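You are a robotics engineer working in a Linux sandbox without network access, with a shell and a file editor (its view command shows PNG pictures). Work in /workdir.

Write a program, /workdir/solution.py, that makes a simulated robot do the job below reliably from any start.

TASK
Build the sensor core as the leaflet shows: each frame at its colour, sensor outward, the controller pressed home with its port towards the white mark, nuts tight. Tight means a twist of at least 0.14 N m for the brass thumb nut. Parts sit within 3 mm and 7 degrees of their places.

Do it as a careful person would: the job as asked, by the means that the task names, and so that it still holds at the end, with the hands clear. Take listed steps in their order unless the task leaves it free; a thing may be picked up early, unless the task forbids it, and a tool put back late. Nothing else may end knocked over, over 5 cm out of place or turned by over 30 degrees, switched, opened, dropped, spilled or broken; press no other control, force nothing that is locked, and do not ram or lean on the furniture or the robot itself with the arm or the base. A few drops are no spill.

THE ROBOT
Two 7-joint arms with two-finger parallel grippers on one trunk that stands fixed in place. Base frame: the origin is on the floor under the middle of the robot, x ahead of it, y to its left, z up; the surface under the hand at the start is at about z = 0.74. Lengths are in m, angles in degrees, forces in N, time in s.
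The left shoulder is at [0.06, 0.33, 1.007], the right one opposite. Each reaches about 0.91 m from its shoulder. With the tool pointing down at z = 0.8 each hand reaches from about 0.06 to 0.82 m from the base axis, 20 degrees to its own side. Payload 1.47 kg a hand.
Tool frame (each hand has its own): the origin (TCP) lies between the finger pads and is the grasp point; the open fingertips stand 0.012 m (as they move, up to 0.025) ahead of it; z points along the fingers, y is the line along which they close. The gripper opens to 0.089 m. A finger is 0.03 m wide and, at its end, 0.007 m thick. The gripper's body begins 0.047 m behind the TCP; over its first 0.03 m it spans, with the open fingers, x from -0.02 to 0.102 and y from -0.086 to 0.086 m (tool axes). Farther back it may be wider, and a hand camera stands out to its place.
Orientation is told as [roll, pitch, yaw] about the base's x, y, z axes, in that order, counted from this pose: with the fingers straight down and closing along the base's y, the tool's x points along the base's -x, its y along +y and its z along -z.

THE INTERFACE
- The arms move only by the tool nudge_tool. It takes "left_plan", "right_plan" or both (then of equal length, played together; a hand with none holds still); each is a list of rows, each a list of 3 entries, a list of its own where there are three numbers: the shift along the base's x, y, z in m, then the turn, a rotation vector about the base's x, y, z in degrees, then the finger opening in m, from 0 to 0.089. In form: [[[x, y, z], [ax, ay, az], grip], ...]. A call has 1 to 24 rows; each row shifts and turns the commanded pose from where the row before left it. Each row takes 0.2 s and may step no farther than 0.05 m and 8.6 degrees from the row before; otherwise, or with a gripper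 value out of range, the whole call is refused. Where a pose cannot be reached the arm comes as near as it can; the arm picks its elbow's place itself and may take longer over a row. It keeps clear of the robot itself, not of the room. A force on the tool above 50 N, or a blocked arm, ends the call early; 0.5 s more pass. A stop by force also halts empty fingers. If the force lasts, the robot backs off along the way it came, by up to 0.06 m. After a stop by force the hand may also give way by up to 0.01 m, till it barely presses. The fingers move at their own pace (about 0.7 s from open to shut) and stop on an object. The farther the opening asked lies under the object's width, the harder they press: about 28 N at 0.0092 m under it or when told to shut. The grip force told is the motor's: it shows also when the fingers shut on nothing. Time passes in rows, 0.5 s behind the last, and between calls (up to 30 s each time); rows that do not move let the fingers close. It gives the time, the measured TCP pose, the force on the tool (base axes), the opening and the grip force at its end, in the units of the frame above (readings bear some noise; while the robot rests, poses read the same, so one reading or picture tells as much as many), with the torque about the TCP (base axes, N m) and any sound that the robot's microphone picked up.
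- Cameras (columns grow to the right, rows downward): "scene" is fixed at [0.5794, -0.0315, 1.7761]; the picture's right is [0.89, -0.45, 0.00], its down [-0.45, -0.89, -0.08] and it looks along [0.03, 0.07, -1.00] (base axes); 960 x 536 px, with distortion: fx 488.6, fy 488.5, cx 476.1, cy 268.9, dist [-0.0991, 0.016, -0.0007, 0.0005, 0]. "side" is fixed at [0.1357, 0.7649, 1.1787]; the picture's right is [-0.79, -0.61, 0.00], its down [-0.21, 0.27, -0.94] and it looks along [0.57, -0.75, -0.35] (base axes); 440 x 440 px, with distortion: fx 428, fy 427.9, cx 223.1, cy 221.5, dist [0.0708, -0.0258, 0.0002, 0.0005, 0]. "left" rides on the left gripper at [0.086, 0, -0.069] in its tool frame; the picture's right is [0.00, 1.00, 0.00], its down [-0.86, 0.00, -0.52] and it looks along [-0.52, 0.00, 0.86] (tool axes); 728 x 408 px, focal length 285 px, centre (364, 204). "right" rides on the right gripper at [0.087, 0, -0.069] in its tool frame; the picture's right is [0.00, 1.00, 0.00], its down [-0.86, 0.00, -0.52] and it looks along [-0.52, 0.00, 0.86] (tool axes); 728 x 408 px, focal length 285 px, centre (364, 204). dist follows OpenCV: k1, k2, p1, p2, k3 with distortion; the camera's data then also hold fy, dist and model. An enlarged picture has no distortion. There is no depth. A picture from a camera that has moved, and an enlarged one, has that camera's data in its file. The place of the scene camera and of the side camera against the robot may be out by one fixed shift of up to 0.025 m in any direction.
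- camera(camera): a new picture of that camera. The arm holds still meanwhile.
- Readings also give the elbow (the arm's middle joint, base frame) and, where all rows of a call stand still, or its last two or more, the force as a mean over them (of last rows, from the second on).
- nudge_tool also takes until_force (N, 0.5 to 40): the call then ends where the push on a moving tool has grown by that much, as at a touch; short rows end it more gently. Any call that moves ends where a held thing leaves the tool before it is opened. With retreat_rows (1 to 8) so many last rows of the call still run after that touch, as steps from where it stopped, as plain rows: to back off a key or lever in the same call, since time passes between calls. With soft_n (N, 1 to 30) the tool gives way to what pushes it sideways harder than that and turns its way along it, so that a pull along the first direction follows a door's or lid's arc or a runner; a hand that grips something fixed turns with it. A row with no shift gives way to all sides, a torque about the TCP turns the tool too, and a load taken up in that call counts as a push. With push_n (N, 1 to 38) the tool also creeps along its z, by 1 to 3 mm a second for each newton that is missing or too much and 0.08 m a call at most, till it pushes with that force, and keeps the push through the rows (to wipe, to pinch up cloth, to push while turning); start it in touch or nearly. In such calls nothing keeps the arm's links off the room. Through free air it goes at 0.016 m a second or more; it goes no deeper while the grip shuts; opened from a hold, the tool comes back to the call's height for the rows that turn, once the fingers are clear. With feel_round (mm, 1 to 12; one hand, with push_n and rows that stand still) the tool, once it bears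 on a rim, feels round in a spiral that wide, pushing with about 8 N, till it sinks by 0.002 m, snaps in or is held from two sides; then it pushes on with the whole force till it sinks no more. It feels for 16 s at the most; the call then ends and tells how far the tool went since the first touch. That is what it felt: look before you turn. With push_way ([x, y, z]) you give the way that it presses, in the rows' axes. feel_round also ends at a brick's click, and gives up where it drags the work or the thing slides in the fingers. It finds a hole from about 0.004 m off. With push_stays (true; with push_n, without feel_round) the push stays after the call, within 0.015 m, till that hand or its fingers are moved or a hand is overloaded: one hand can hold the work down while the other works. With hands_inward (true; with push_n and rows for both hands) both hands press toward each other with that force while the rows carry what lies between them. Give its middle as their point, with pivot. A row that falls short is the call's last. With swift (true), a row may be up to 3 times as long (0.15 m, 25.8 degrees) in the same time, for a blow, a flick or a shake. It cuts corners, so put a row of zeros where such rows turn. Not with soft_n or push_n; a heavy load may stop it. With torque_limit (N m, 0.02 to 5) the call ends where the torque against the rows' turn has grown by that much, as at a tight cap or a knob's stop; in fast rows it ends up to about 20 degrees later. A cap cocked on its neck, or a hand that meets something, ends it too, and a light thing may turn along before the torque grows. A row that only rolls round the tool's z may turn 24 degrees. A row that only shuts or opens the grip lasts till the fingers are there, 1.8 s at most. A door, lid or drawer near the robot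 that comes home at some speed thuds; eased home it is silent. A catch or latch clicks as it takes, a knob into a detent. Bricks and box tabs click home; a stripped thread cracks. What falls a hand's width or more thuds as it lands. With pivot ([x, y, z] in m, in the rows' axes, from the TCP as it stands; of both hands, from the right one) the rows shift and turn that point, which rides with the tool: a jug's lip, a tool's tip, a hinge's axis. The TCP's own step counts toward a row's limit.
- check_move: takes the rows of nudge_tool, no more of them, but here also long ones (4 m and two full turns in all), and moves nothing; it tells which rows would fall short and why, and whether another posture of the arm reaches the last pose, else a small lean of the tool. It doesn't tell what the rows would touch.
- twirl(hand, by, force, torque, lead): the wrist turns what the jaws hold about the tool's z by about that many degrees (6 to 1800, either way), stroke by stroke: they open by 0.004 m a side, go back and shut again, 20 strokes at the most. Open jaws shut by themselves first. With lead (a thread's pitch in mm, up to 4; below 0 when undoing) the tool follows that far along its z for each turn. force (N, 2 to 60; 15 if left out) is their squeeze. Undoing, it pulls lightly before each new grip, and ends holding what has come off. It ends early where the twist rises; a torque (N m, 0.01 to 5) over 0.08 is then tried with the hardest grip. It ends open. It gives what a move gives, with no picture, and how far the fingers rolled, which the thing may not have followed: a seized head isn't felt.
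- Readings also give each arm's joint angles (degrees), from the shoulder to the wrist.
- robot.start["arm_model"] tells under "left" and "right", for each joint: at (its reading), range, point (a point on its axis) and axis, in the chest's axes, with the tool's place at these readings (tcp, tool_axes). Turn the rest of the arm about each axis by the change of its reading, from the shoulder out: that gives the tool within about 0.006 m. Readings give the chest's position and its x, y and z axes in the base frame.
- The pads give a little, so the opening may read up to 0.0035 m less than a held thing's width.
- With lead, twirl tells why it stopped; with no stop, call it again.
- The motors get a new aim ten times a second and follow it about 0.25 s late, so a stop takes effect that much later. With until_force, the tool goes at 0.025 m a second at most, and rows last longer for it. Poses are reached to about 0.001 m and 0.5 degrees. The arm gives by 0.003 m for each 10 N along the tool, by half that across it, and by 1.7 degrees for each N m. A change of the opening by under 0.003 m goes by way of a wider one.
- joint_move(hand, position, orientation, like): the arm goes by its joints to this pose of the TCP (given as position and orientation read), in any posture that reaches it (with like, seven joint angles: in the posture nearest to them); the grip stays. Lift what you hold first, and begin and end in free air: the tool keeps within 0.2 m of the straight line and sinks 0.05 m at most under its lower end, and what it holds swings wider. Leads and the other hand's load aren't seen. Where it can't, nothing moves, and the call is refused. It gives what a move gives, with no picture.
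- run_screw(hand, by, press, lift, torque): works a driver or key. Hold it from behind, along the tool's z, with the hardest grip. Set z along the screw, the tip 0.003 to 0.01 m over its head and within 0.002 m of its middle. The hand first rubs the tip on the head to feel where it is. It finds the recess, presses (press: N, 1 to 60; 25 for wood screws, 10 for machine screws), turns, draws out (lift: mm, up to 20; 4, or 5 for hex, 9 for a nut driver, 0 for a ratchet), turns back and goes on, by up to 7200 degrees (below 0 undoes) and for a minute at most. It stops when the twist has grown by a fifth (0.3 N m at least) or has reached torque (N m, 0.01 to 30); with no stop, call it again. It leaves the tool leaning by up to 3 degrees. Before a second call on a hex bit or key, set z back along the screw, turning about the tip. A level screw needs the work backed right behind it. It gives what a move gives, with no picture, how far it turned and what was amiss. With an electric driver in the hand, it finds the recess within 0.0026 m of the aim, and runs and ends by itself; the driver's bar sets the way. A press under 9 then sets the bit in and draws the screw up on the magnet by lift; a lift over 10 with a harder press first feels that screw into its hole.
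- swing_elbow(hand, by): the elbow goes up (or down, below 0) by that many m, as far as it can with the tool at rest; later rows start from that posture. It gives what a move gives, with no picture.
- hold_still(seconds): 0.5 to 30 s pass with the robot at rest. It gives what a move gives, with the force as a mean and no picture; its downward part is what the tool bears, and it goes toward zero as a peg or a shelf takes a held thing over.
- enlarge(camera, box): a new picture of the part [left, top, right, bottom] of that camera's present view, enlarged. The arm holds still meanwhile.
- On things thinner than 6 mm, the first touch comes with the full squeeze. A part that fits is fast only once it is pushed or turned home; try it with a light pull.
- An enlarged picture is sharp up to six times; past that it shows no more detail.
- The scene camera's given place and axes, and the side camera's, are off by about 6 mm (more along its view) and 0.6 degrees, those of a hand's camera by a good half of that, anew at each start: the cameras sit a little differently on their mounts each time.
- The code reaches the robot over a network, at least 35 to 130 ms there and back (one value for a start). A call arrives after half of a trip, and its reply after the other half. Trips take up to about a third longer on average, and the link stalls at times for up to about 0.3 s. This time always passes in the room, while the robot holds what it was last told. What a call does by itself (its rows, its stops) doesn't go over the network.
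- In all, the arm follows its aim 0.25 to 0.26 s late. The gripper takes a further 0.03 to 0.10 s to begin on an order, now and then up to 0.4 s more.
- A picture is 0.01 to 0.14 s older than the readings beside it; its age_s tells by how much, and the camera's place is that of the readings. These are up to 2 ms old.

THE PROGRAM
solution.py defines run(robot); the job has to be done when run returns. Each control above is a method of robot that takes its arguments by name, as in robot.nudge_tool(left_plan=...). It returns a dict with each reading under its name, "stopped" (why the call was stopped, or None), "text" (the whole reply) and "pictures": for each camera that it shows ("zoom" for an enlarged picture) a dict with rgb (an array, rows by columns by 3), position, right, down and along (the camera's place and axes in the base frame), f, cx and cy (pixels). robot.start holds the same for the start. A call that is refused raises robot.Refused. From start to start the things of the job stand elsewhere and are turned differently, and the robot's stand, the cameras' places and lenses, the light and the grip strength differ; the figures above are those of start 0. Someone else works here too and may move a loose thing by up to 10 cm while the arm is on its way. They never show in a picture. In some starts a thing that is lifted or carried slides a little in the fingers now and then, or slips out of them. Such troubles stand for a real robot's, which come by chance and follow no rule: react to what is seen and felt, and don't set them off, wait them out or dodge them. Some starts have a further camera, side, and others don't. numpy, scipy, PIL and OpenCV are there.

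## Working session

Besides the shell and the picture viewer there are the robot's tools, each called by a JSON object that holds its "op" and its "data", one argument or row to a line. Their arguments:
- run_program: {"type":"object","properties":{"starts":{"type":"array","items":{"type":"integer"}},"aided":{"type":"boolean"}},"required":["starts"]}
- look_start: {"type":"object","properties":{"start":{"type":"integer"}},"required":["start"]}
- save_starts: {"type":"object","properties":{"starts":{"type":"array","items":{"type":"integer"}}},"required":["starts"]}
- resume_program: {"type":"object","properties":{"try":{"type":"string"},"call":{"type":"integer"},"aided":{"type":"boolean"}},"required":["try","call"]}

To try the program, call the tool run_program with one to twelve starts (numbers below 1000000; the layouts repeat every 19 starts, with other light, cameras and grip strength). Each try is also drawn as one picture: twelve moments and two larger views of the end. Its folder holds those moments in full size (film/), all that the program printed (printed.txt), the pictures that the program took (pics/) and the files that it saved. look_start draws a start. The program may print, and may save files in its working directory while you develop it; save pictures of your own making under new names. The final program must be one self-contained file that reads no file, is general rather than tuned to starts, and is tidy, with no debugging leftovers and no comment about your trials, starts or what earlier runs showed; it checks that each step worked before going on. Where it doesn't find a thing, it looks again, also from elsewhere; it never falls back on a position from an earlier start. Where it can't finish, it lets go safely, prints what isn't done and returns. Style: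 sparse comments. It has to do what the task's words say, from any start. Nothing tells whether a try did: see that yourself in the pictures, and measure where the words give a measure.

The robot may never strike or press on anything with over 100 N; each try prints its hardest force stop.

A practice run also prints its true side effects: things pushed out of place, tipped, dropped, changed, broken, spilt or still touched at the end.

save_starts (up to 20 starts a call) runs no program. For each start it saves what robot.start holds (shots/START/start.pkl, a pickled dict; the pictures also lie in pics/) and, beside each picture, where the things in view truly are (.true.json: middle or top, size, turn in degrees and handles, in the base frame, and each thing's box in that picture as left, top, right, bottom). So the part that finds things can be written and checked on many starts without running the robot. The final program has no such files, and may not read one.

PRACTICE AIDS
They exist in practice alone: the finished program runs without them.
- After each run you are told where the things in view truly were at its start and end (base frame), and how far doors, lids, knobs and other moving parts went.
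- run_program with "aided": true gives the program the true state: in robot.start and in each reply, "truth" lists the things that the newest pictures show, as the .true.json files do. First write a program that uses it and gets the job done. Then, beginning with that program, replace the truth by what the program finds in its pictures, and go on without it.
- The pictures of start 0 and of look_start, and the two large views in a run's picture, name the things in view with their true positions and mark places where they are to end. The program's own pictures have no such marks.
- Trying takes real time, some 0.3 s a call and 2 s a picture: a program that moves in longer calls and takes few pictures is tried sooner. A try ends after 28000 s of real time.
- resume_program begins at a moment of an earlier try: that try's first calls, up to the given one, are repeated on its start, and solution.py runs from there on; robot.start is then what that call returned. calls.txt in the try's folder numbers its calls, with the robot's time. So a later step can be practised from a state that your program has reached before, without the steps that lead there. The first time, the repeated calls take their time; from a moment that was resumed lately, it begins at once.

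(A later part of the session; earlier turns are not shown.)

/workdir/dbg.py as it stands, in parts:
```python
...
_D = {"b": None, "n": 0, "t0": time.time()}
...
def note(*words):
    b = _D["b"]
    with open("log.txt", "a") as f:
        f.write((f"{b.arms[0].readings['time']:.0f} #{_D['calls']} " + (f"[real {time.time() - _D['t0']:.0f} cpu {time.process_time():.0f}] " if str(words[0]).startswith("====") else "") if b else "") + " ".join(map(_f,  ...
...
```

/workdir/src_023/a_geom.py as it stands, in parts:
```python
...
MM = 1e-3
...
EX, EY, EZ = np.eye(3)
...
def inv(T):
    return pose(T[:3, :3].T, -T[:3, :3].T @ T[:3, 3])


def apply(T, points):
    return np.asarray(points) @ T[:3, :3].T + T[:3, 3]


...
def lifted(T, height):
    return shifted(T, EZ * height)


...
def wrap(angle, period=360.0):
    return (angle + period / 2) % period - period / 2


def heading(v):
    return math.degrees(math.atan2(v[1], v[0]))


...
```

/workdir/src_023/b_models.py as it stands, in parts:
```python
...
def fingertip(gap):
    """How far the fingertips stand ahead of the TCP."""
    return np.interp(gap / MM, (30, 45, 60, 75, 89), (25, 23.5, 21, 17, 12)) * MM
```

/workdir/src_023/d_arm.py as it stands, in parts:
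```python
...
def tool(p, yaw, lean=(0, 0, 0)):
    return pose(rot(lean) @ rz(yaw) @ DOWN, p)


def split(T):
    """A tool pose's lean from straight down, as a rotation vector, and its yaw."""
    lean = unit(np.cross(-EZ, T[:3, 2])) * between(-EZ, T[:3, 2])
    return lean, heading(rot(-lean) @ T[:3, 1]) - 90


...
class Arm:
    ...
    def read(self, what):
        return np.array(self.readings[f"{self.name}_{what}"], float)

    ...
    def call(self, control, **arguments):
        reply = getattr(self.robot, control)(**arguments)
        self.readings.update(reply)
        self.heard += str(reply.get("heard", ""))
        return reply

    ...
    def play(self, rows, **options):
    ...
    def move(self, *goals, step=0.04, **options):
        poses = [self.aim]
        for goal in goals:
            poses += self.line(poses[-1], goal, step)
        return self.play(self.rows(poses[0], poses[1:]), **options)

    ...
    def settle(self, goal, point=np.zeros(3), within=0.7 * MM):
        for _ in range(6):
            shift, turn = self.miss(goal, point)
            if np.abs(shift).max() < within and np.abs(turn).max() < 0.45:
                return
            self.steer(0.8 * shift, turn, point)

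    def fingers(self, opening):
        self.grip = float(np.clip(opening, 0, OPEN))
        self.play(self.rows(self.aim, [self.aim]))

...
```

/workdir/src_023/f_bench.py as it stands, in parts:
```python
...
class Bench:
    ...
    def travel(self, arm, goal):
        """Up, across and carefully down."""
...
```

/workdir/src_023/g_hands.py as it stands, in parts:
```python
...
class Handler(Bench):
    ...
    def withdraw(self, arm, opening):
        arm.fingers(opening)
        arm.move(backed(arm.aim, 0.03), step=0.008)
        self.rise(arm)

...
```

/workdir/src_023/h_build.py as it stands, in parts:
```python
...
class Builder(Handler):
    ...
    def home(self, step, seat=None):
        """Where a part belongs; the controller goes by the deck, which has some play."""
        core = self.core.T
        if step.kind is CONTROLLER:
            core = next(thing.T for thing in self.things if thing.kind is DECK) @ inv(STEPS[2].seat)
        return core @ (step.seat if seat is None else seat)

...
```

View /workdir/v/a.png

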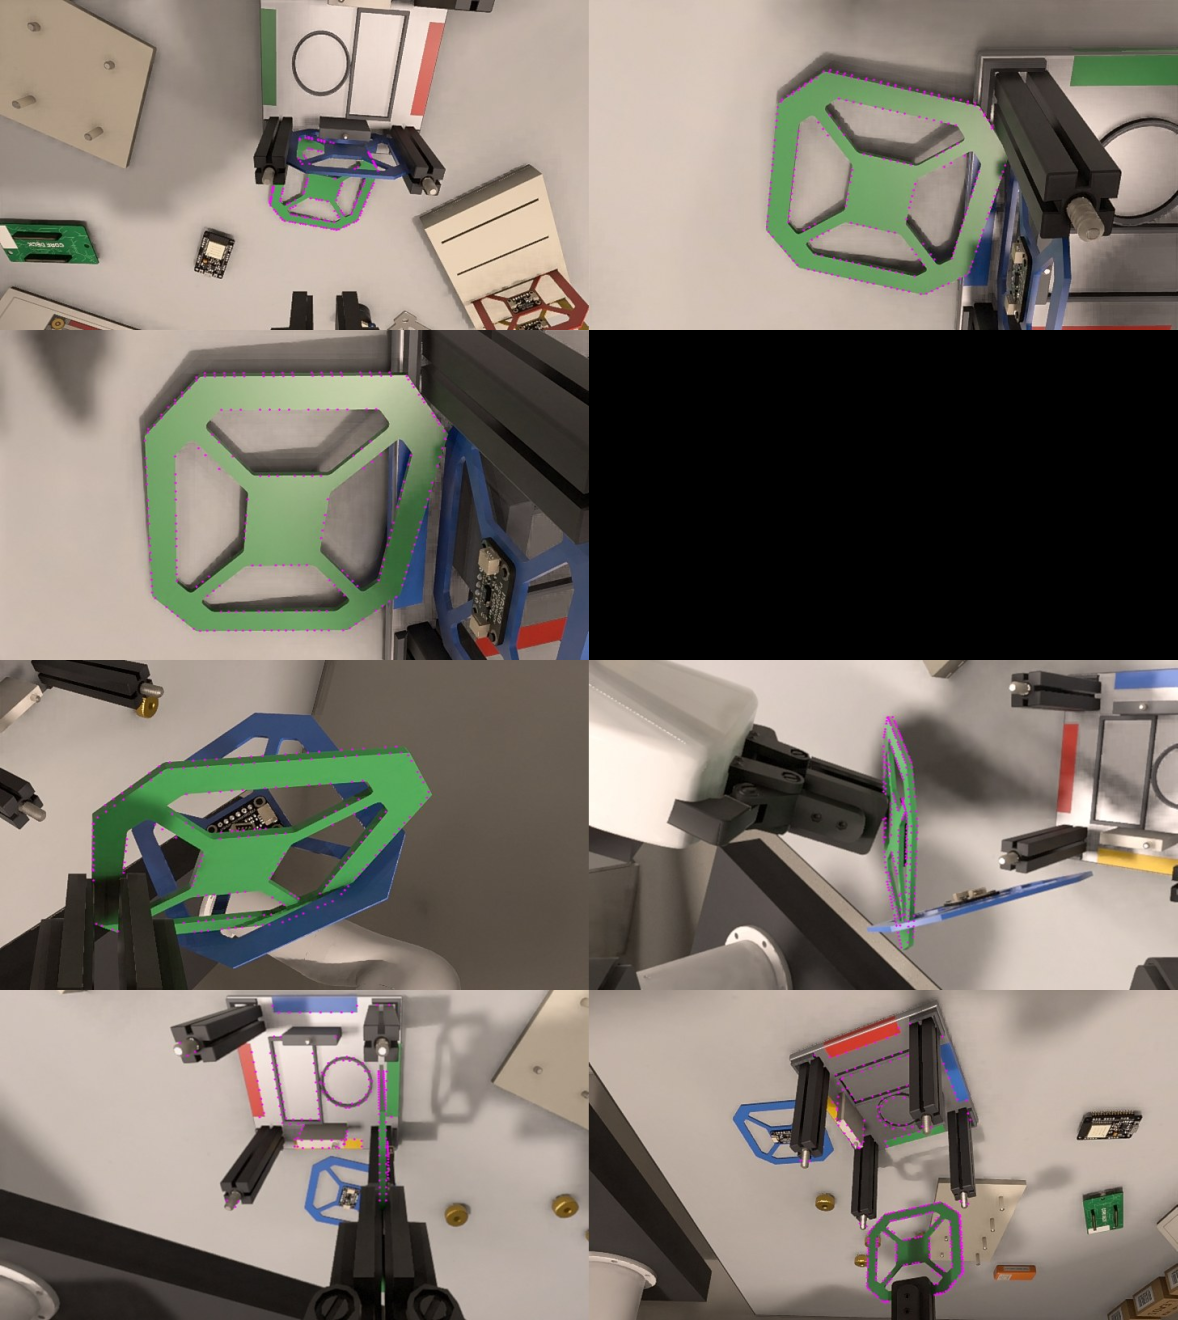

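```bash
cd /workdir && grep -n "EXP\|==== \|in hand\|core \| nut " runs/023_start16/log.txt | tail -32 | cut -c1-260; tail -5 runs/023_start16/calls.txt | cut -c1-200; grep -h "twirl" runs/021_start*/log.txt | sed 's/.*) //' | cut -d' ' -f3- | sort | uniq -c | sort -rn | cut -c1-250
```

```text
170:433 #319 core 0.65 (499.6,-85.5,740.0|43.1) [-0.01 0.47 0.00]
171:433 #319 in hand 0.77 [-0.44 -0.15 0.18] [-0.06 -0.03 -0.15]
184:450 #338 core 0.67 (499.4,-85.7,740.0|43.3) [-0.21 -0.20 0.00]
188:450 #338 [real 1105 cpu 54] ==== step nut
198:506 #374 core 0.69 (499.6,-85.4,740.0|43.2) [0.19 0.23 -0.00]
199:506 #374 in hand 0.64 [0.35 -0.07 -0.55] [-0.04 2.4 -0.01]
207:513 #381   nut 2.8 [-0.24 -0.46] [-0.14 0.15 0.16] [1.9 1.2 -0.40]
208:514 #382   nut 4.4 [-0.47 -0.02] [-0.21 0.08 0.16] [1.4 1.6 -0.40]
209:515 #383   nut 4.4 [-0.44 0.01] [-0.28 0.15 0.16] [1.2 3.5 -1.4]
210:515 #384   nut 4.4 [-0.41 -0.05] [-0.14 0.01 0.16] [-1.6 -0.10 1.9]
211:516 #385   nut 4.4 [-0.41 0.05] [-0.14 0.01 0.16] [-3.3 -1.4 6.6]
212:566 #386 EXP twirl (500.3,-18.8,868.0|-137.6 t179.4) 900 
213:626 #389 EXP twirl (499.5,-17.6,861.9|-138.2 t179.6) 900 
214:649 #410 EXP roll dz 0 gap 21.5 grip [20.1] f [0.00 2.2 -0.20] [0.10 2.8 -0.50] tq [0.00 0.03 -0.02 0.00 0.04 0.02] hold [-0.01 0.02 0.00 0.00 -0.06 -0.01] turned -0.000175
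217:668 #423 EXP limit 0.12 3 turned -71.7 tq 0.02 [-0.01 0.04 0.04] None
218:707 #430 EXP twirl (508.6,-13.3,862.8|-135.6 t179.9) 360 it turns too hard, or the strokes slip, at about 0.15 N m
219:721 #443 EXP limit 0.15 3 turned 0 tq 0 [0.00 0.00 0.02] None
220:747 #464 EXP roll dz 0 gap 21.4 grip [19.8] f [1.8 3.1 1.00] [0.00 2.2 0.10] tq [0.10 0.20 -0.08 0.07 0.05 0.01] hold [0.03 -0.02 0.01 0.01 0.01 0.00] turned -72.4
221:770 #485 EXP roll dz -2 gap 0 grip [16.0] f [0.70 -1.5 1.00] [0.80 -0.20 0.00] tq [0.01 -0.02 0.02 0.02 -0.02 -0.01] hold [-0.01 0.01 0.00 0.00 -0.01 0.01] turned -72
222:792 #506 EXP roll dz 2 gap 0 grip [16.6] f [0.90 -0.70 0.00] [-0.10 0.00 0.70] tq [0.00 0.01 -0.02 -0.01 0.01 -0.02] hold [0.00 0.02 -0.01 -0.01 0.02 0.00] turned -72.1
223:810 #519 EXP limit 0.15 3 turned -71.8 tq -0.03 [-0.04 0.02 0.00] None
224:828 #532 EXP limit 0.18 3 turned -72.1 tq 0 [-0.03 0.02 -0.03] None
225:846 #545 EXP limit 0.22 3 turned -72.3 tq -0.03 [0.01 -0.01 -0.01] None
226:864 #558 EXP limit 0.3 3 turned -72.1 tq 0.03 [-0.05 0.00 -0.01] None
227:880 #571 EXP limit 0.18 8 turned -132 tq 0 [-0.04 0.01 -0.02] None
228:888 #579 core 0.13 (503.0,-73.6,740.0|37.0) [3.5 11.9 -0.00]
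231:914 #591 core found <base (487.6,-53.3,740.0|46.7) s0.84> [0.525]
246:983 #625 core 0.56 (488.5,-54.1,740.0|50.5) [0.90 -0.86 -0.00]
247:983 #625 in hand 0.63 [0.57 0.07 -0.93] [-0.05 0.83 0.01]
265:1002 #647   nut 2 [-0.02 0.04] [-0.20 -0.09 -0.04] [0.00 1.2 3.7]
266:1003 #648   nut 2.1 [0.21 0.18] [-0.28 -0.03 -0.04] [-1.1 0.80 5.2]
267:1035 #649 EXP twirl (481.5,8.3,874.1|-66.5 t177.6) 155 the grip shut on nothing
652 1042.3 s joint_move
653 1043.5 s nudge_tool
654 1044.9 s nudge_tool
655 1045.7 s nudge_tool
656 1051.2 s joint_move
    141 
     30 the twist at the wrist rose to the torque asked for
```

```bash
cd /workdir && for d in runs/021_start*; do echo "$d grip $(grep -o "'left_grip_force': [0-9.]*" $d/poses.txt | awk '{print $2}' | sort -n | tail -1)"; grep -h "twirl" $d/log.txt | sed 's/the twist at the wrist rose to the torque asked for/OK/; s/it turns too hard, or the strokes slip, at about/SLIP/' | awk '{printf "%s | ", substr($0, index($0,") ")+2)} END {print ""}' | cut -c1-700; done; grep -n twirl runs/023_start16/poses.txt | cut -c1-50; sed -n 383,390p runs/023_start16/calls.txt;  sed -n 424,436p runs/023_start16/calls.txt
```

```text
runs/021_start20 grip 28.7
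0.54 1.09e+03  | 341 880  | 181 219 OK | 5.14 1.1e+03  | 345 880  | 198 365 OK | 1.04 1.27e+03  | 341 880  | 167 51 OK | 342 1.07e+03  | 332 890  | 127 480  | 250 632  | 168 595 OK | 
runs/021_start21 grip 29.0
-6.4 1.09e+03  | -5.67 900  | 240 846  | 247 786  | 141 900  | 131 790  | 102 628  | -7.07 830  | 0.866 860  | 0.741 600  | 106 856  | -3.75 830  | 342 593 OK | -7.77 1.08e+03  | 343 890  | 203 639  | 216 613  | 44 900  | 116 649  | 346 850  | 
runs/021_start22 grip 28.8
17.1 1.06e+03  | 16.8 900  | 263 424 OK | -4.65 1.08e+03  | 345 890  | 150 209 OK | -0.245 1.1e+03  | 340 880  | 245 661 OK | 30.5 1.04e+03  | 30.1 900  | 159 276 OK | 
runs/021_start24 grip 28.7

runs/021_start28 grip 28.6
-5.68 1.08e+03  | 344 890  | 162 219 OK | 7.77 1.09e+03  | 7.67 900  | 204 184 OK | 1.47 1.1e+03  | 342 880  | 138 209 OK | -5.03 1.09e+03  | 345 890  | 151 219 OK | 
runs/021_start29 grip 28.5
346 1.07e+03  | 340 900  | 340 900  | 2.19 720  | 224 530  | 343 840  | 52 481 OK | 0.496 1.09e+03  | 0.938 900  | 0.668 720  | 0.299 720  | 149 518  | 210 300 OK | -0.379 1.07e+03  | -0.859 900  | 252 529  | 55.5 900  | 80 900  | 90.7 575  | 329 631  | 131 799  | 161 699  | 185 216 OK | -1.37 1.09e+03  | -0.333 900  | 
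runs/021_start30 grip 28.5

runs/021_start31 grip 28.7
8.77 1.1e+03  | 9.12 900  | 8.68 720  | 247 601  | 166 528  | 115 642  | 238 419  | 105 661  | 128 484 OK | -5.71 1.26e+03  | 345 890  | 344 720  | 306 562  | 125 740  | -5.26 671  | 117 780  | 117 240 OK | 26.1 1.05e+03  | 25.8 900  | 26.8 900  | 149 599  | 
runs/021_start32 grip 24.5
340 1.07e+03  | 340 900  | 210 586 OK | 6.62 1.1e+03  | 7.26 900  | 129 444 OK | -4.39 1.08e+03  | 346 890  | 224 599  | 344 840  | 195 336  | 148 228 OK | 20.7 1.05e+03  | 20.1 900  | 72.3 729  | 22.8 771  | 176 206 OK | 
runs/021_start35 grip 24.6
342 1.07e+03  | 342 900  | 342 900  | 341 900  | 342 860  | 281 900  | 340 780  | 219 600  | 342 770  | 289 728  | 338 770  | 209 651  | 343 740  | 342 721  | 342 720  | 341 720  | 231 900  | 341 710  | 88.7 529  | 178 688  | 263 900  | 13.7 830  | 13.8 900  | 120 518  | 343 830  | 343 720  | 
runs/021_start36 grip 28.6
347 1.07e+03  | 337 890  | 74.3 424 OK | -6.7 1.08e+03  | -6.08 900  | 144 199 OK | 20.7 1.23e+03  | 20.7 900  | 160 205 OK | 23.8 1.04e+03  | 33.2 890  | 185 266 OK | 
runs/021_start37 grip 28.5
4.42 1.1e+03  | 345 880  | 150 209 OK | -7.39 1.08e+03  | -6.58 900  | 144 198 OK | 24.5 1.05e+03  | 24 900  | 199 234 OK | 17 1.11e+03  | 17.3 900  | 175 199 OK | 
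288:(386, 'twirl', {'stopped': None, 'time': 566.3
291:(389, 'twirl', {'stopped': None, 'time': 626.5
332:(430, 'twirl', {'stopped': 'it turns too hard,
540:(649, 'twirl', {'stopped': 'the grip shut on n
383 514.6 s nudge_tool
384 515.4 s nudge_tool
385 516.2 s nudge_tool
386 566.3 s twirl
387 567.6 s nudge_tool
388 568.6 s nudge_tool
389 626.5 s twirl
390 627.9 s nudge_tool
424 669.0 s nudge_tool
425 669.8 s nudge_tool
426 670.5 s nudge_tool
427 671.4 s nudge_tool
428 672.1 s nudge_tool
429 673.0 s nudge_tool
430 707.2 s twirl
431 708.5 s nudge_tool
432 710.8 s nudge_tool
433 711.5 s nudge_tool
434 712.4 s nudge_tool
435 713.2 s nudge_tool
436 714.0 s nudge_tool
```

```bash
cd /workdir && cat > s4.py <<'E'

def experiment(b, arm, step):
    _D["k"] = k = _D.get("k", -1) + 1
    nut, arm.load = arm.load, None
    nut.T = b.home(step)
    place = arm.T[:3, 3].copy()
    final = (nut.T @ inv(arm.held))[2, 3] + 0.001
    mid = heading(place - arm.shoulder) + arm.side * 180
    def rolls(by, rate):
        n = int(abs(by) / rate + 0.999)
        return [[[0, 0, 0], (arm.aim[:3, 2] * by / n).tolist(), arm.grip]] * n if n else []
    def ready(yaw, dz=0):
        arm.fingers(0.032)
        by = wrap(split(arm.T)[1] - mid) - (yaw - mid)
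        arm.play(rolls(by, 23.5))
        arm.settle(tool(place + EZ * dz * MM, yaw))
    def shut():
        arm.fingers(0)
        return arm.force
    total = 0
    if k % 2 == 0:
        for n in range(20):
            ready(mid + 75)
            f0, p0, j0 = shut(), arm.T[:3, 3], arm.read("joint angles")
            gap = arm.gap
            why = arm.play(rolls(150, 23.5 if k == 0 else 15), torque_limit=0.09)
            done = mid + 75 - (mid + wrap(split(arm.T)[1] - mid))
            total += done
            note("EXP stroke", n, round(total), "gap", gap * 1e3, "f0", f0, "f1", arm.force, "p0", (p0 - place) * 1e3, "p1", (arm.T[:3, 3] - place) * 1e3, "tq", arm.read("torque")[2], "j", j0, arm.read("joint angles"), why)
            place[:2] += 0.3 * ((p0 + 0.1 * MM * f0 + arm.T[:3, 3] + 0.1 * MM * arm.force) / 2 - place)[:2]
            place[2] = max(final, place[2] - done / 360 * MM)
            if why:
                break
    else:
        for n in range(3):
            why = arm.call("twirl", hand=arm.name, by=900, force=15, lead=1, torque=0.06)["stopped"] or ""
            total += arm.readings.get("fingers rolled") or 0
            note("EXP twirl", arm.T, arm.readings.get("fingers rolled"), why, arm.read("joint angles"))
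            arm.aim = arm.T
            if why:
                break
            arm.fingers(0.034); arm.settle(tool((*place[:2], final), split(arm.T)[1]))
        place[2] = final
        b.withdraw(arm, 0.034)
        b.travel(arm, tool(place + EZ * 0.02, mid + 30))
        arm.settle(tool(place + EZ * 0.015, mid + 30))
        arm.move(tool(place, mid + 30), step=0.004, until_force=8)
    note("EXP down", round(total), (place[2] - final) * 1e3)
    place[2] = final
    def side(v, rate=3, dz=0):
        ready(mid + 30, dz)
        f0 = shut()
        why = arm.play(rolls(60, rate), torque_limit=v)
        note("EXP side", v, rate, dz, "grip", arm.read("grip_force"), "turned", wrap(split(arm.T)[1] - mid - 30), "f", f0, arm.force, "tq", arm.read("torque")[2], (arm.T[:3, 3] - place) * 1e3, bool(why))
        return why
    for v in (0.13, 0.15, 0.17, 0.19, 0.21, 0.24):
        if not side(v):
            break
    side(v, 8); side(v, 1.5); side(v, 3, -2); side(v, 3, 2)
    arm.fingers(0.032)
    arm.move(lifted(arm.aim, 0.014))
    tips = apply(nut.T, EZ * 12.8 * MM)[2] + fingertip(0)
    gap = (0.0, 0.008, 0.004, 0.012)[k]
    arm.fingers(gap)
    for v in (0.12, 0.15, 0.18, 0.21, 0.25, 0.3):
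        T = tool((*place[:2], tips + 0.003), mid + 30)
        arm.move(T); arm.settle(T)
        arm.play([[[0, 0, -0.001], [0, 0, 0], gap]] * 8, until_force=5)
        arm.play([[[0, 0, -0.001], [0, 0, 0], gap]] * 9)
        f0 = arm.force
        why = arm.play(rolls(60, 3), torque_limit=v)
        note("EXP top", v, gap, "turned", wrap(split(arm.T)[1] - mid - 30), "f", f0, arm.force, "tq", arm.read("torque")[2], (arm.T[:3, 3] - place) * 1e3, arm.gap * 1e3, (why or "")[:30])
        arm.play([[[0, 0, 0.004], [0, 0, 0], gap]] * 4)
        arm.aim = arm.T
        if not why:
            break
    b.withdraw(arm, 0.034)

def only(b, steps):
    _D["limit"] = 3000
    b.tighten = lambda arm, step, runs: experiment(b, arm, step)
    return [steps[i] for i in (4, 5, 6, 7, 12, 13, 14, 15, 16)]
E
./mk s4.py
```

```text
unused ['os']
```

{"op": "run_program", "data": {
  "starts": [16,35,21,12]
}}

```text
start 16: the program ran to its end; ended at 1714 s after 966 calls; force stops 0; side effects: none; picture: runs/024_start16/film.png
truly, at the start (base frame, m): core base middle [0.499, -0.086, 0.793], turned 43.0 degrees; yellow sensor frame middle [0.46, 0.21, 0.786], turned 31.0 degrees; red sensor frame middle [0.483, 0.172, 0.786], turned 31.0 degrees; green sensor frame middle [0.506, 0.135, 0.786], turned 31.0 degrees; blue sensor frame middle [0.529, 0.097, 0.786], turned 31.0 degrees; black corner post middle [0.487, -0.254, 0.79], turned -90.0 degrees; black corner post middle [0.488, -0.302, 0.79], turned -90.0 degrees; black corner post middle [0.488, -0.35, 0.79], turned -90.0 degrees; black corner post middle [0.489, -0.398, 0.79], turned -90.0 degrees; orange battery pack middle [0.637, -0.012, 0.748], turned 172.0 degrees; drive motor middle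 [0.678, -0.163, 0.753], turned 142.0 degrees; green deck board middle [0.685, -0.309, 0.755], turned -96.0 degrees; top frame middle [0.693, 0.239, 0.755], turned 177.0 degrees; brass thumb nut middle [0.58, -0.287, 0.746], turned -108.0 degrees; brass thumb nut middle [0.436, -0.303, 0.754], turned -90.0 degrees; brass thumb nut middle [0.591, -0.337, 0.746], turned 36.0 degrees
truly, at the end (base frame, m): core base middle [0.498, -0.087, 0.793], turned 40.0 degrees; yellow sensor frame middle [0.46, 0.21, 0.786], turned 31.0 degrees; red sensor frame middle [0.483, 0.172, 0.786], turned 31.0 degrees; green sensor frame middle [0.506, 0.135, 0.786], turned 31.0 degrees; blue sensor frame middle [0.529, 0.097, 0.786], turned 31.0 degrees; black corner post middle [0.504, -0.021, 0.79], turned 39.0 degrees; black corner post middle [0.432, -0.081, 0.79], turned -51.0 degrees; black corner post middle [0.492, -0.153, 0.79], turned 39.0 degrees; black corner post middle [0.563, -0.093, 0.79], turned 40.0 degrees; orange battery pack middle [0.637, -0.012, 0.748], turned 172.0 degrees; drive motor middle [0.678, -0.163, 0.753], turned 142.0 degrees; green deck board middle [0.685, -0.309, 0.755], turned -96.0 degrees; top frame middle [0.497, -0.087, 0.847], turned 39.0 degrees; brass thumb nut middle [0.504, -0.021, 0.841], turned 123.0 degrees; brass thumb nut middle [0.564, -0.093, 0.841], turned 23.0 degrees; brass thumb nut middle [0.431, -0.081, 0.841], turned 113.0 degrees
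Trying again: the fingers did not close on the top frame.
Stopped: out of real time.
Not done: nut

start 35: the program ran to its end; ended at 1654 s after 939 calls; force stops 0; side effects: none; picture: runs/024_start35/film.png
truly, at the start (base frame, m): core base middle [0.499, -0.086, 0.793], turned 43.0 degrees; yellow sensor frame middle [0.46, 0.21, 0.786], turned 31.0 degrees; red sensor frame middle [0.483, 0.172, 0.786], turned 31.0 degrees; green sensor frame middle [0.506, 0.135, 0.786], turned 31.0 degrees; blue sensor frame middle [0.529, 0.097, 0.786], turned 31.0 degrees; black corner post middle [0.487, -0.254, 0.79], turned -90.0 degrees; black corner post middle [0.488, -0.302, 0.79], turned -90.0 degrees; black corner post middle [0.488, -0.35, 0.79], turned -90.0 degrees; black corner post middle [0.489, -0.398, 0.79], turned -90.0 degrees; orange battery pack middle [0.637, -0.012, 0.748], turned 172.0 degrees; drive motor middle [0.678, -0.163, 0.753], turned 142.0 degrees; green deck board middle [0.685, -0.309, 0.755], turned -96.0 degrees; top frame middle [0.693, 0.239, 0.755], turned 177.0 degrees; brass thumb nut middle [0.58, -0.287, 0.746], turned -108.0 degrees; brass thumb nut middle [0.436, -0.303, 0.754], turned -90.0 degrees; brass thumb nut middle [0.591, -0.337, 0.746], turned 36.0 degrees
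truly, at the end (base frame, m): core base middle [0.495, -0.089, 0.793], turned 38.0 degrees; yellow sensor frame middle [0.46, 0.21, 0.786], turned 31.0 degrees; red sensor frame middle [0.483, 0.172, 0.786], turned 31.0 degrees; green sensor frame middle [0.506, 0.135, 0.786], turned 31.0 degrees; blue sensor frame middle [0.529, 0.097, 0.786], turned 31.0 degrees; black corner post middle [0.504, -0.023, 0.79], turned -142.0 degrees; black corner post middle [0.429, -0.081, 0.79], turned -142.0 degrees; black corner post middle [0.488, -0.155, 0.79], turned -143.0 degrees; black corner post middle [0.561, -0.097, 0.79], turned 38.0 degrees; orange battery pack middle [0.637, -0.012, 0.748], turned 172.0 degrees; drive motor middle [0.678, -0.163, 0.753], turned 142.0 degrees; green deck board middle [0.685, -0.309, 0.755], turned -96.0 degrees; top frame middle [0.496, -0.089, 0.847], turned 128.0 degrees; brass thumb nut middle [0.43, -0.081, 0.841], turned 13.0 degrees; brass thumb nut middle [0.561, -0.097, 0.841], turned 152.0 degrees; brass thumb nut middle [0.488, -0.155, 0.841], turned -53.0 degrees
The sensor core is built.

start 21: the program ran to its end; ended at 1916 s after 1085 calls; force stops 0; side effects: none; picture: runs/024_start21/film.png
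truly, at the start (base frame, m): core base middle [0.541, 0.1, 0.793], turned -38.0 degrees; yellow sensor frame middle [0.496, 0.357, 0.786], turned -1.0 degrees; red sensor frame middle [0.495, 0.313, 0.786], turned -1.0 degrees; green sensor frame middle [0.494, 0.269, 0.786], turned -1.0 degrees; blue sensor frame middle [0.493, 0.225, 0.786], turned -1.0 degrees; black corner post middle [0.61, -0.098, 0.79], turned -89.0 degrees; black corner post middle [0.611, -0.146, 0.79], turned -89.0 degrees; black corner post middle [0.612, -0.194, 0.79], turned -89.0 degrees; black corner post middle [0.613, -0.242, 0.79], turned -89.0 degrees; orange battery pack middle [0.736, 0.08, 0.748], turned -20.0 degrees; drive motor middle [0.708, -0.085, 0.753], turned -171.0 degrees; green deck board middle [0.739, -0.168, 0.755], turned -62.0 degrees; top frame middle [0.732, 0.359, 0.755], turned 79.0 degrees; brass thumb nut middle [0.473, -0.061, 0.746], turned 61.0 degrees; brass thumb nut middle [0.512, -0.176, 0.746], turned -66.0 degrees; brass thumb nut middle [0.493, -0.241, 0.746], turned -93.0 degrees
truly, at the end (base frame, m): core base middle [0.539, 0.07, 0.793], turned -57.0 degrees; yellow sensor frame middle [0.496, 0.357, 0.786], turned -1.0 degrees; red sensor frame middle [0.495, 0.313, 0.786], turned -1.0 degrees; green sensor frame middle [0.494, 0.269, 0.786], turned -1.0 degrees; blue sensor frame middle [0.493, 0.225, 0.786], turned -1.0 degrees; black corner post middle [0.605, 0.056, 0.79], turned -148.0 degrees; black corner post middle [0.554, 0.136, 0.79], turned -148.0 degrees; black corner post middle [0.475, 0.085, 0.79], turned -147.0 degrees; black corner post middle [0.525, 0.006, 0.79], turned -147.0 degrees; orange battery pack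 middle [0.736, 0.08, 0.748], turned -20.0 degrees; drive motor middle [0.708, -0.085, 0.753], turned -171.0 degrees; green deck board middle [0.739, -0.168, 0.755], turned -62.0 degrees; top frame middle [0.54, 0.071, 0.847], turned -58.0 degrees; brass thumb nut middle [0.284, 0.144, 0.751], turned 147.0 degrees; brass thumb nut middle [0.554, 0.135, 0.841], turned 56.0 degrees; brass thumb nut middle [0.763, -0.525, 0.751], turned 108.0 degrees
Trying again: the nut slipped out of the fingers.
Trying again: the nut slipped out of the fingers.
Stopped: out of real time.
Not done: nut, nut

start 12: the program ran to its end; ended at 1708 s after 921 calls; force stops 0; side effects: none; picture: runs/024_start12/film.png
truly, at the start (base frame, m): core base middle [0.602, 0.02, 0.793], turned -87.0 degrees; yellow sensor frame middle [0.488, 0.343, 0.786], turned 21.0 degrees; red sensor frame middle [0.504, 0.302, 0.786], turned 21.0 degrees; green sensor frame middle [0.52, 0.261, 0.786], turned 21.0 degrees; blue sensor frame middle [0.536, 0.22, 0.786], turned 21.0 degrees; black corner post middle [0.611, -0.153, 0.79], turned -90.0 degrees; black corner post middle [0.611, -0.201, 0.79], turned -90.0 degrees; black corner post middle [0.611, -0.249, 0.79], turned -90.0 degrees; black corner post middle [0.611, -0.297, 0.79], turned -90.0 degrees; orange battery pack middle [0.466, -0.025, 0.748], turned 172.0 degrees; drive motor middle [0.707, -0.136, 0.753], turned -64.0 degrees; green deck board middle [0.761, -0.231, 0.755], turned -101.0 degrees; top frame middle [0.718, 0.252, 0.755], turned -110.0 degrees; brass thumb nut middle [0.376, -0.091, 0.746], turned 37.0 degrees; brass thumb nut middle [0.529, -0.241, 0.75], turned -128.0 degrees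; brass thumb nut middle [0.499, -0.16, 0.746], turned 59.0 degrees
truly, at the end (base frame, m): core base middle [0.498, 0.079, 0.793], turned -104.0 degrees; yellow sensor frame middle [0.488, 0.343, 0.786], turned 21.0 degrees; red sensor frame middle [0.504, 0.302, 0.786], turned 21.0 degrees; green sensor frame middle [0.52, 0.261, 0.786], turned 21.0 degrees; blue sensor frame middle [0.536, 0.22, 0.786], turned 21.0 degrees; black corner post middle [0.533, 0.023, 0.79], turned -104.0 degrees; black corner post middle [0.555, 0.114, 0.79], turned -103.0 degrees; black corner post middle [0.464, 0.136, 0.79], turned -104.0 degrees; black corner post middle [0.442, 0.045, 0.79], turned -104.0 degrees; orange battery pack middle [0.466, -0.025, 0.748], turned 172.0 degrees; drive motor middle [0.707, -0.136, 0.753], turned -64.0 degrees; green deck board middle [0.761, -0.231, 0.755], turned -101.0 degrees; top frame middle [0.499, 0.079, 0.847], turned -14.0 degrees; brass thumb nut middle [0.442, 0.045, 0.841], turned 17.0 degrees; brass thumb nut middle [0.464, 0.136, 0.841], turned -59.0 degrees; brass thumb nut middle [0.555, 0.114, 0.841], turned -68.0 degrees
The sensor core is built.
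```

```bash
cd /workdir; grep "EXP\|====\| core " runs/024_start16/log.txt | sed 's/the torque grew by the amount asked/TQ/; s/ j \[.*\] \[.*\]//' | tail -n +9 | head -75 | cut -c1-190
```

```text
240 #167 core 0.8 (498.8,-85.8,740.0|42.7) [0.07 -0.03 -0.00]
240 #167 [real 626 cpu 46] ==== step post
283 #197 core 0.79 (498.8,-85.9,740.0|42.7) [0.02 -0.12 -0.00]
307 #218 core 0.77 (498.9,-86.0,740.0|42.7) [0.10 -0.15 -0.00]
307 #218 [real 749 cpu 49] ==== step post
352 #251 core 0.71 (498.8,-86.1,740.0|42.6) [-0.16 -0.03 -0.00]
378 #275 core 0.7 (498.9,-85.8,740.0|42.7) [0.15 0.23 -0.00]
378 #275 [real 823 cpu 52] ==== step top frame
465 #330 core 0.63 (498.9,-86.0,740.0|42.6) [-0.01 -0.19 0.00]
483 #348 core 0.67 (499.0,-85.9,740.0|42.5) [0.05 0.18 -0.00]
483 #348 [real 921 cpu 59] ==== step nut
538 #383 core 0.72 (498.9,-85.7,740.0|42.7) [-0.10 0.13 0.00]
556 #399 EXP stroke 0 150 gap 21 f0 [0.00 -1.2 0.70] f1 [-0.10 0.30 -1.5] p0 [0.10 0.50 -0.40] p1 [0.80 0.10 -0.40] tq -0.01 None
563 #404 EXP stroke 1 300 gap 20.9 f0 [0.60 1.9 -0.10] f1 [1.9 1.7 -0.40] p0 [-0.03 0.82 -0.08] p1 [-0.53 0.12 -0.38] tq 0.02 None
571 #410 EXP stroke 2 451 gap 21.1 f0 [-0.70 -0.10 0.30] f1 [-0.80 1.8 -1.7] p0 [-0.49 -0.17 0.23] p1 [0.81 0.43 -0.07] tq 0.05 None
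578 #415 EXP stroke 3 601 gap 21.2 f0 [1.7 1.00 0.70] f1 [0.00 2.7 -0.30] p0 [0.79 -0.14 -0.05] p1 [-0.11 0.76 -0.25] tq 0.02 None
584 #419 EXP stroke 4 751 gap 21.3 f0 [1.6 1.2 0.40] f1 [-2.9 1.7 2.6] p0 [-0.04 -0.29 1.7] p1 [-0.64 0.91 0.97] tq 0.03 None
592 #425 EXP stroke 5 901 gap 21.4 f0 [-2.3 -0.60 0.00] f1 [-0.80 -2.4 0.00] p0 [0.08 0.28 0.19] p1 [0.18 0.28 -0.21] tq 0.05 None
601 #432 EXP stroke 6 1052 gap 21.4 f0 [-0.80 -1.6 1.00] f1 [1.2 2.4 -0.50] p0 [-0.61 -0.56 0.20] p1 [-1.0 0.84 -0.20] tq 0.05 None
609 #438 EXP stroke 7 1202 gap 20.9 f0 [0.40 0.70 -0.20] f1 [-0.10 1.4 -1.5] p0 [-0.17 0.38 0.12] p1 [-0.17 0.88 -0.18] tq -0.01 None
617 #443 EXP stroke 8 1352 gap 21.3 f0 [0.00 0.00 1.2] f1 [0.00 -0.60 1.1] p0 [0.17 0.26 -0.16] p1 [-0.03 0.46 -0.56] tq -0.02 None
625 #449 EXP stroke 9 1503 gap 21.3 f0 [1.00 -0.80 0.70] f1 [0.20 0.20 0.70] p0 [-0.55 0.66 -0.24] p1 [-0.35 0.46 -0.64] tq -0.02 None
632 #455 EXP stroke 10 1653 gap 21.2 f0 [-1.1 -0.10 0.20] f1 [-2.7 -1.00 1.6] p0 [-0.13 0.10 0.57] p1 [-0.03 0.60 0.17] tq 0.04 None
640 #461 EXP stroke 11 1803 gap 21.1 f0 [0.30 0.00 0.60] f1 [1.00 3.2 0.20] p0 [0.25 0.21 -0.31] p1 [0.15 0.21 -0.61] tq 0.01 None
647 #466 EXP stroke 12 1954 gap 21.1 f0 [0.10 -0.30 1.1] f1 [1.2 3.0 0.30] p0 [0.07 0.10 0.21] p1 [-0.83 0.30 0.11] tq 0.03 None
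654 #471 EXP stroke 13 2104 gap 21.2 f0 [-1.1 -0.20 1.00] f1 [0.00 2.7 0.70] p0 [0.46 0.40 0.09] p1 [-0.04 0.90 -0.31] tq 0.02 None
660 #475 EXP stroke 14 2178 gap 21.2 f0 [0.10 0.80 0.50] f1 [-0.50 -0.20 -0.30] p0 [0.12 0.27 0.39] p1 [-0.28 0.27 0.09] tq -0.03 stopped in row 5 (right hand): TQ; the commanded pose is now
660 #475 EXP down 2178 0
666 #480 EXP side 0.13 3 0 grip [20.1] turned -11.7 f [0.20 0.20 -0.30] [0.50 -0.50 0.40] tq -0.04 [-0.55 -0.12 0.59] True
670 #484 EXP side 0.15 3 0 grip [19.9] turned -2 f [0.10 0.50 -0.40] [-1.00 0.10 0.20] tq 0 [-0.05 0.38 0.49] True
680 #488 EXP side 0.17 3 0 grip [20.0] turned -59.8 f [-0.60 -0.10 -0.40] [-0.80 0.40 0.30] tq 0.13 [-0.25 0.58 0.39] False
691 #497 EXP side 0.17 8 0 grip [20.2] turned -59.5 f [-1.00 0.40 0.20] [-1.6 3.8 0.90] tq 0.11 [0.05 0.48 -0.61] False
708 #504 EXP side 0.17 1.5 0 grip [20.0] turned -59.9 f [0.90 -0.10 0.60] [-1.00 2.1 -0.50] tq 0.11 [-1.2 0.48 -0.11] False
722 #511 EXP side 0.17 3 -2 grip [20.2] turned -59.8 f [1.4 -0.40 0.50] [-0.90 -0.50 0.50] tq 0.15 [1.1 1.3 -1.8] False
736 #520 EXP side 0.17 3 2 grip [19.6] turned -59.8 f [1.7 -1.3 0.80] [-0.50 3.1 -0.50] tq 0.14 [-1.4 1.7 1.9] False
752 #527 EXP top 0.12 0 turned -51 f [-5.8 -5.0 16.8] [0.40 0.70 0.30] tq 0 [3.4 -1.0 8.3] 0 stopped in row 19 (right hand)
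769 #534 EXP top 0.15 0 turned -60.1 f [-5.5 -3.3 14.3] [1.2 -4.2 13.8] tq 0.07 [3.3 -1.5 8.3] 0 
775 #541 core 0.72 (499.7,-81.5,740.0|41.2) [0.82 4.2 -0.00]
775 #541 [real 1484 cpu 67] ==== step nut
826 #572 core 0.69 (499.7,-81.8,740.0|41.2) [0.00 -0.30 0.00]
892 #583 EXP twirl (433.4,-78.3,866.6|40.9 t179.3) 900  [19.4 4.4 15.0 129.6 -2.5 46.2 -4.8]
952 #587 EXP twirl (433.1,-78.7,862.5|40.7 t179.5) 900  [17.5 4.5 16.8 130.4 -2.3 44.9 -4.9]
988 #591 EXP twirl (433.0,-78.5,864.4|38.5 t179.3) 344 the twist at the wrist rose to the torque asked for [17.4 4.6 17.0 130.0 -2.9 45.6 -2.1]
998 #600 EXP down 2144 0
1004 #604 EXP side 0.13 3 0 grip [20.0] turned -9.37 f [-0.20 -0.50 -0.40] [1.2 0.70 0.00] tq -0.11 [0.50 -0.10 0.42] True
1010 #609 EXP side 0.15 3 0 grip [19.9] turned -13 f [0.40 -3.2 1.2] [0.30 0.70 0.80] tq -0.06 [0.60 0.30 0.12] True
1022 #615 EXP side 0.17 3 0 grip [20.0] turned -59.8 f [0.20 0.00 0.20] [1.4 -3.2 -0.10] tq 0.06 [0.00 0.00 -0.18] False
1032 #624 EXP side 0.17 8 0 grip [19.6] turned -60 f [-2.5 1.4 0.10] [1.3 0.60 0.80] tq 0.05 [1.1 0.00 0.32] False
1049 #630 EXP side 0.17 1.5 0 grip [20.1] turned -59.7 f [-2.8 1.5 0.00] [0.00 0.80 -0.30] tq 0.08 [0.30 -0.20 -0.28] False
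1060 #635 EXP side 0.17 3 -2 grip [19.4] turned -60.1 f [-2.7 0.30 0.60] [1.4 1.00 0.20] tq 0.11 [0.20 -0.90 -1.4] False
1072 #640 EXP side 0.17 3 2 grip [19.9] turned -60 f [-0.20 -0.80 0.40] [-0.10 0.80 -0.60] tq 0.09 [-0.90 -0.80 1.8] False
1085 #650 EXP top 0.12 0.008 turned -0.675 f [-7.2 -4.3 18.3] [0.10 -0.10 1.6] tq -0.01 [0.60 0.70 8.4] 6.9 stopped in row 2 (right hand):
1099 #656 EXP top 0.15 0.008 turned -60.1 f [-7.3 -4.5 19.1] [1.8 -3.0 14.2] tq 0.09 [3.5 1.3 8.6] 7.5 
1105 #663 core 0.69 (498.2,-83.1,740.0|40.4) [-1.4 -1.3 0.00]
1105 #663 [real 2045 cpu 74] ==== step nut
1156 #694 core 0.7 (498.2,-82.8,740.0|40.4) [-0.04 0.29 -0.00]
1174 #711 EXP stroke 0 150 gap 21.4 f0 [-3.0 0.20 1.3] f1 [1.4 -2.9 0.40] p0 [-0.30 -0.20 -0.60] p1 [-0.20 -2.8 -0.90] tq 0.06 None
1182 #716 EXP stroke 1 301 gap 21.5 f0 [-2.3 -1.9 0.30] f1 [-0.10 -4.9 2.2] p0 [-0.60 0.09 -0.28] p1 [-0.00 -2.4 -0.78] tq 0.01 None
1190 #721 EXP stroke 2 451 gap 21.5 f0 [-2.3 -1.5 0.60] f1 [0.20 -4.0 -0.60] p0 [-0.27 0.34 -0.36] p1 [0.63 -1.6 -0.46] tq 0.01 None
1199 #728 EXP stroke 3 602 gap 21.5 f0 [-0.30 0.20 1.00] f1 [-1.3 -2.7 0.90] p0 [-0.30 0.11 0.25] p1 [0.50 -0.99 0.35] tq 0.03 None
1207 #733 EXP stroke 4 752 gap 21.3 f0 [0.00 -1.5 -0.10] f1 [0.20 -0.60 -0.80] p0 [0.10 -0.92 0.27] p1 [-0.00 -0.32 -0.13] tq -0.01 None
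1214 #738 EXP stroke 5 902 gap 21.1 f0 [-1.6 -0.70 0.60] f1 [-1.8 -2.4 -0.10] p0 [0.18 0.20 -0.01] p1 [0.18 -0.60 -0.21] tq 0.06 None
1223 #745 EXP stroke 6 1052 gap 21 f0 [-0.90 0.40 0.80] f1 [0.40 -1.2 1.1] p0 [-0.42 -0.30 0.11] p1 [-1.1 -0.20 -0.29] tq 0 None
1230 #749 EXP stroke 7 1203 gap 21.2 f0 [-0.70 0.20 0.30] f1 [-0.60 -1.3 -0.60] p0 [-0.88 -0.21 -0.38] p1 [-1.9 -0.31 -0.48] tq 0 None
1237 #754 EXP stroke 8 1353 gap 21.3 f0 [-2.2 -0.80 0.90] f1 [-1.00 -4.5 0.60] p0 [-0.55 0.28 -0.46] p1 [-1.1 -1.7 -0.36] tq 0 None
1247 #761 EXP stroke 9 1504 gap 21.8 f0 [-3.2 -1.2 0.20] f1 [-0.90 -4.3 0.30] p0 [-0.85 0.28 -1.0] p1 [-0.05 -1.5 -1.0] tq 0.01 None
1256 #768 EXP stroke 10 1654 gap 21.7 f0 [-1.9 -1.3 0.10] f1 [-0.60 1.2 0.20] p0 [-0.55 -1.5 -0.42] p1 [-0.05 -1.1 -0.92] tq 0.02 None
1263 #772 EXP stroke 11 1804 gap 21.2 f0 [-0.70 -0.20 -0.40] f1 [-1.6 -3.1 0.80] p0 [-0.22 0.32 0.29] p1 [0.78 -2.1 -0.01] tq 0.04 None
1271 #777 EXP stroke 12 1954 gap 21.9 f0 [-1.3 -0.50 0.80] f1 [-1.1 -1.2 0.00] p0 [-0.07 -0.56 0.31] p1 [-0.57 -1.3 0.01] tq 0.03 None
1279 #783 EXP stroke 13 2104 gap 21.1 f0 [-1.1 -0.10 -0.10] f1 [-0.10 0.60 -0.70] p0 [-0.74 -0.86 -0.57] p1 [-0.04 -1.1 -0.97] tq -0.01 None
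1285 #787 EXP stroke 14 2172 gap 21.7 f0 [0.40 0.10 0.60] f1 [-1.3 0.00 0.20] p0 [-0.30 -0.48 0.45] p1 [0.30 -0.38 0.25] tq 0.06 stopped in row 6 (right hand): TQ; the commanded pose is now 
1285 #787 EXP down 2172 0.521
1292 #795 EXP side 0.13 3 0 grip [19.9] turned -6.39 f [0.90 -0.30 0.20] [0.80 -0.40 -0.70] tq -0.03 [-0.29 -0.65 -0.85] True
1306 #801 EXP side 0.15 3 0 grip [20.1] turned -59.8 f [-0.10 0.00 0.40] [0.30 -2.8 1.4] tq 0.1 [0.71 -1.2 0.55] False
1314 #808 EXP side 0.15 8 0 grip [20.1] turned -37.4 f [-0.90 0.50 1.3] [1.2 1.00 0.30] tq -0.13 [1.0 -0.45 0.05] True
```

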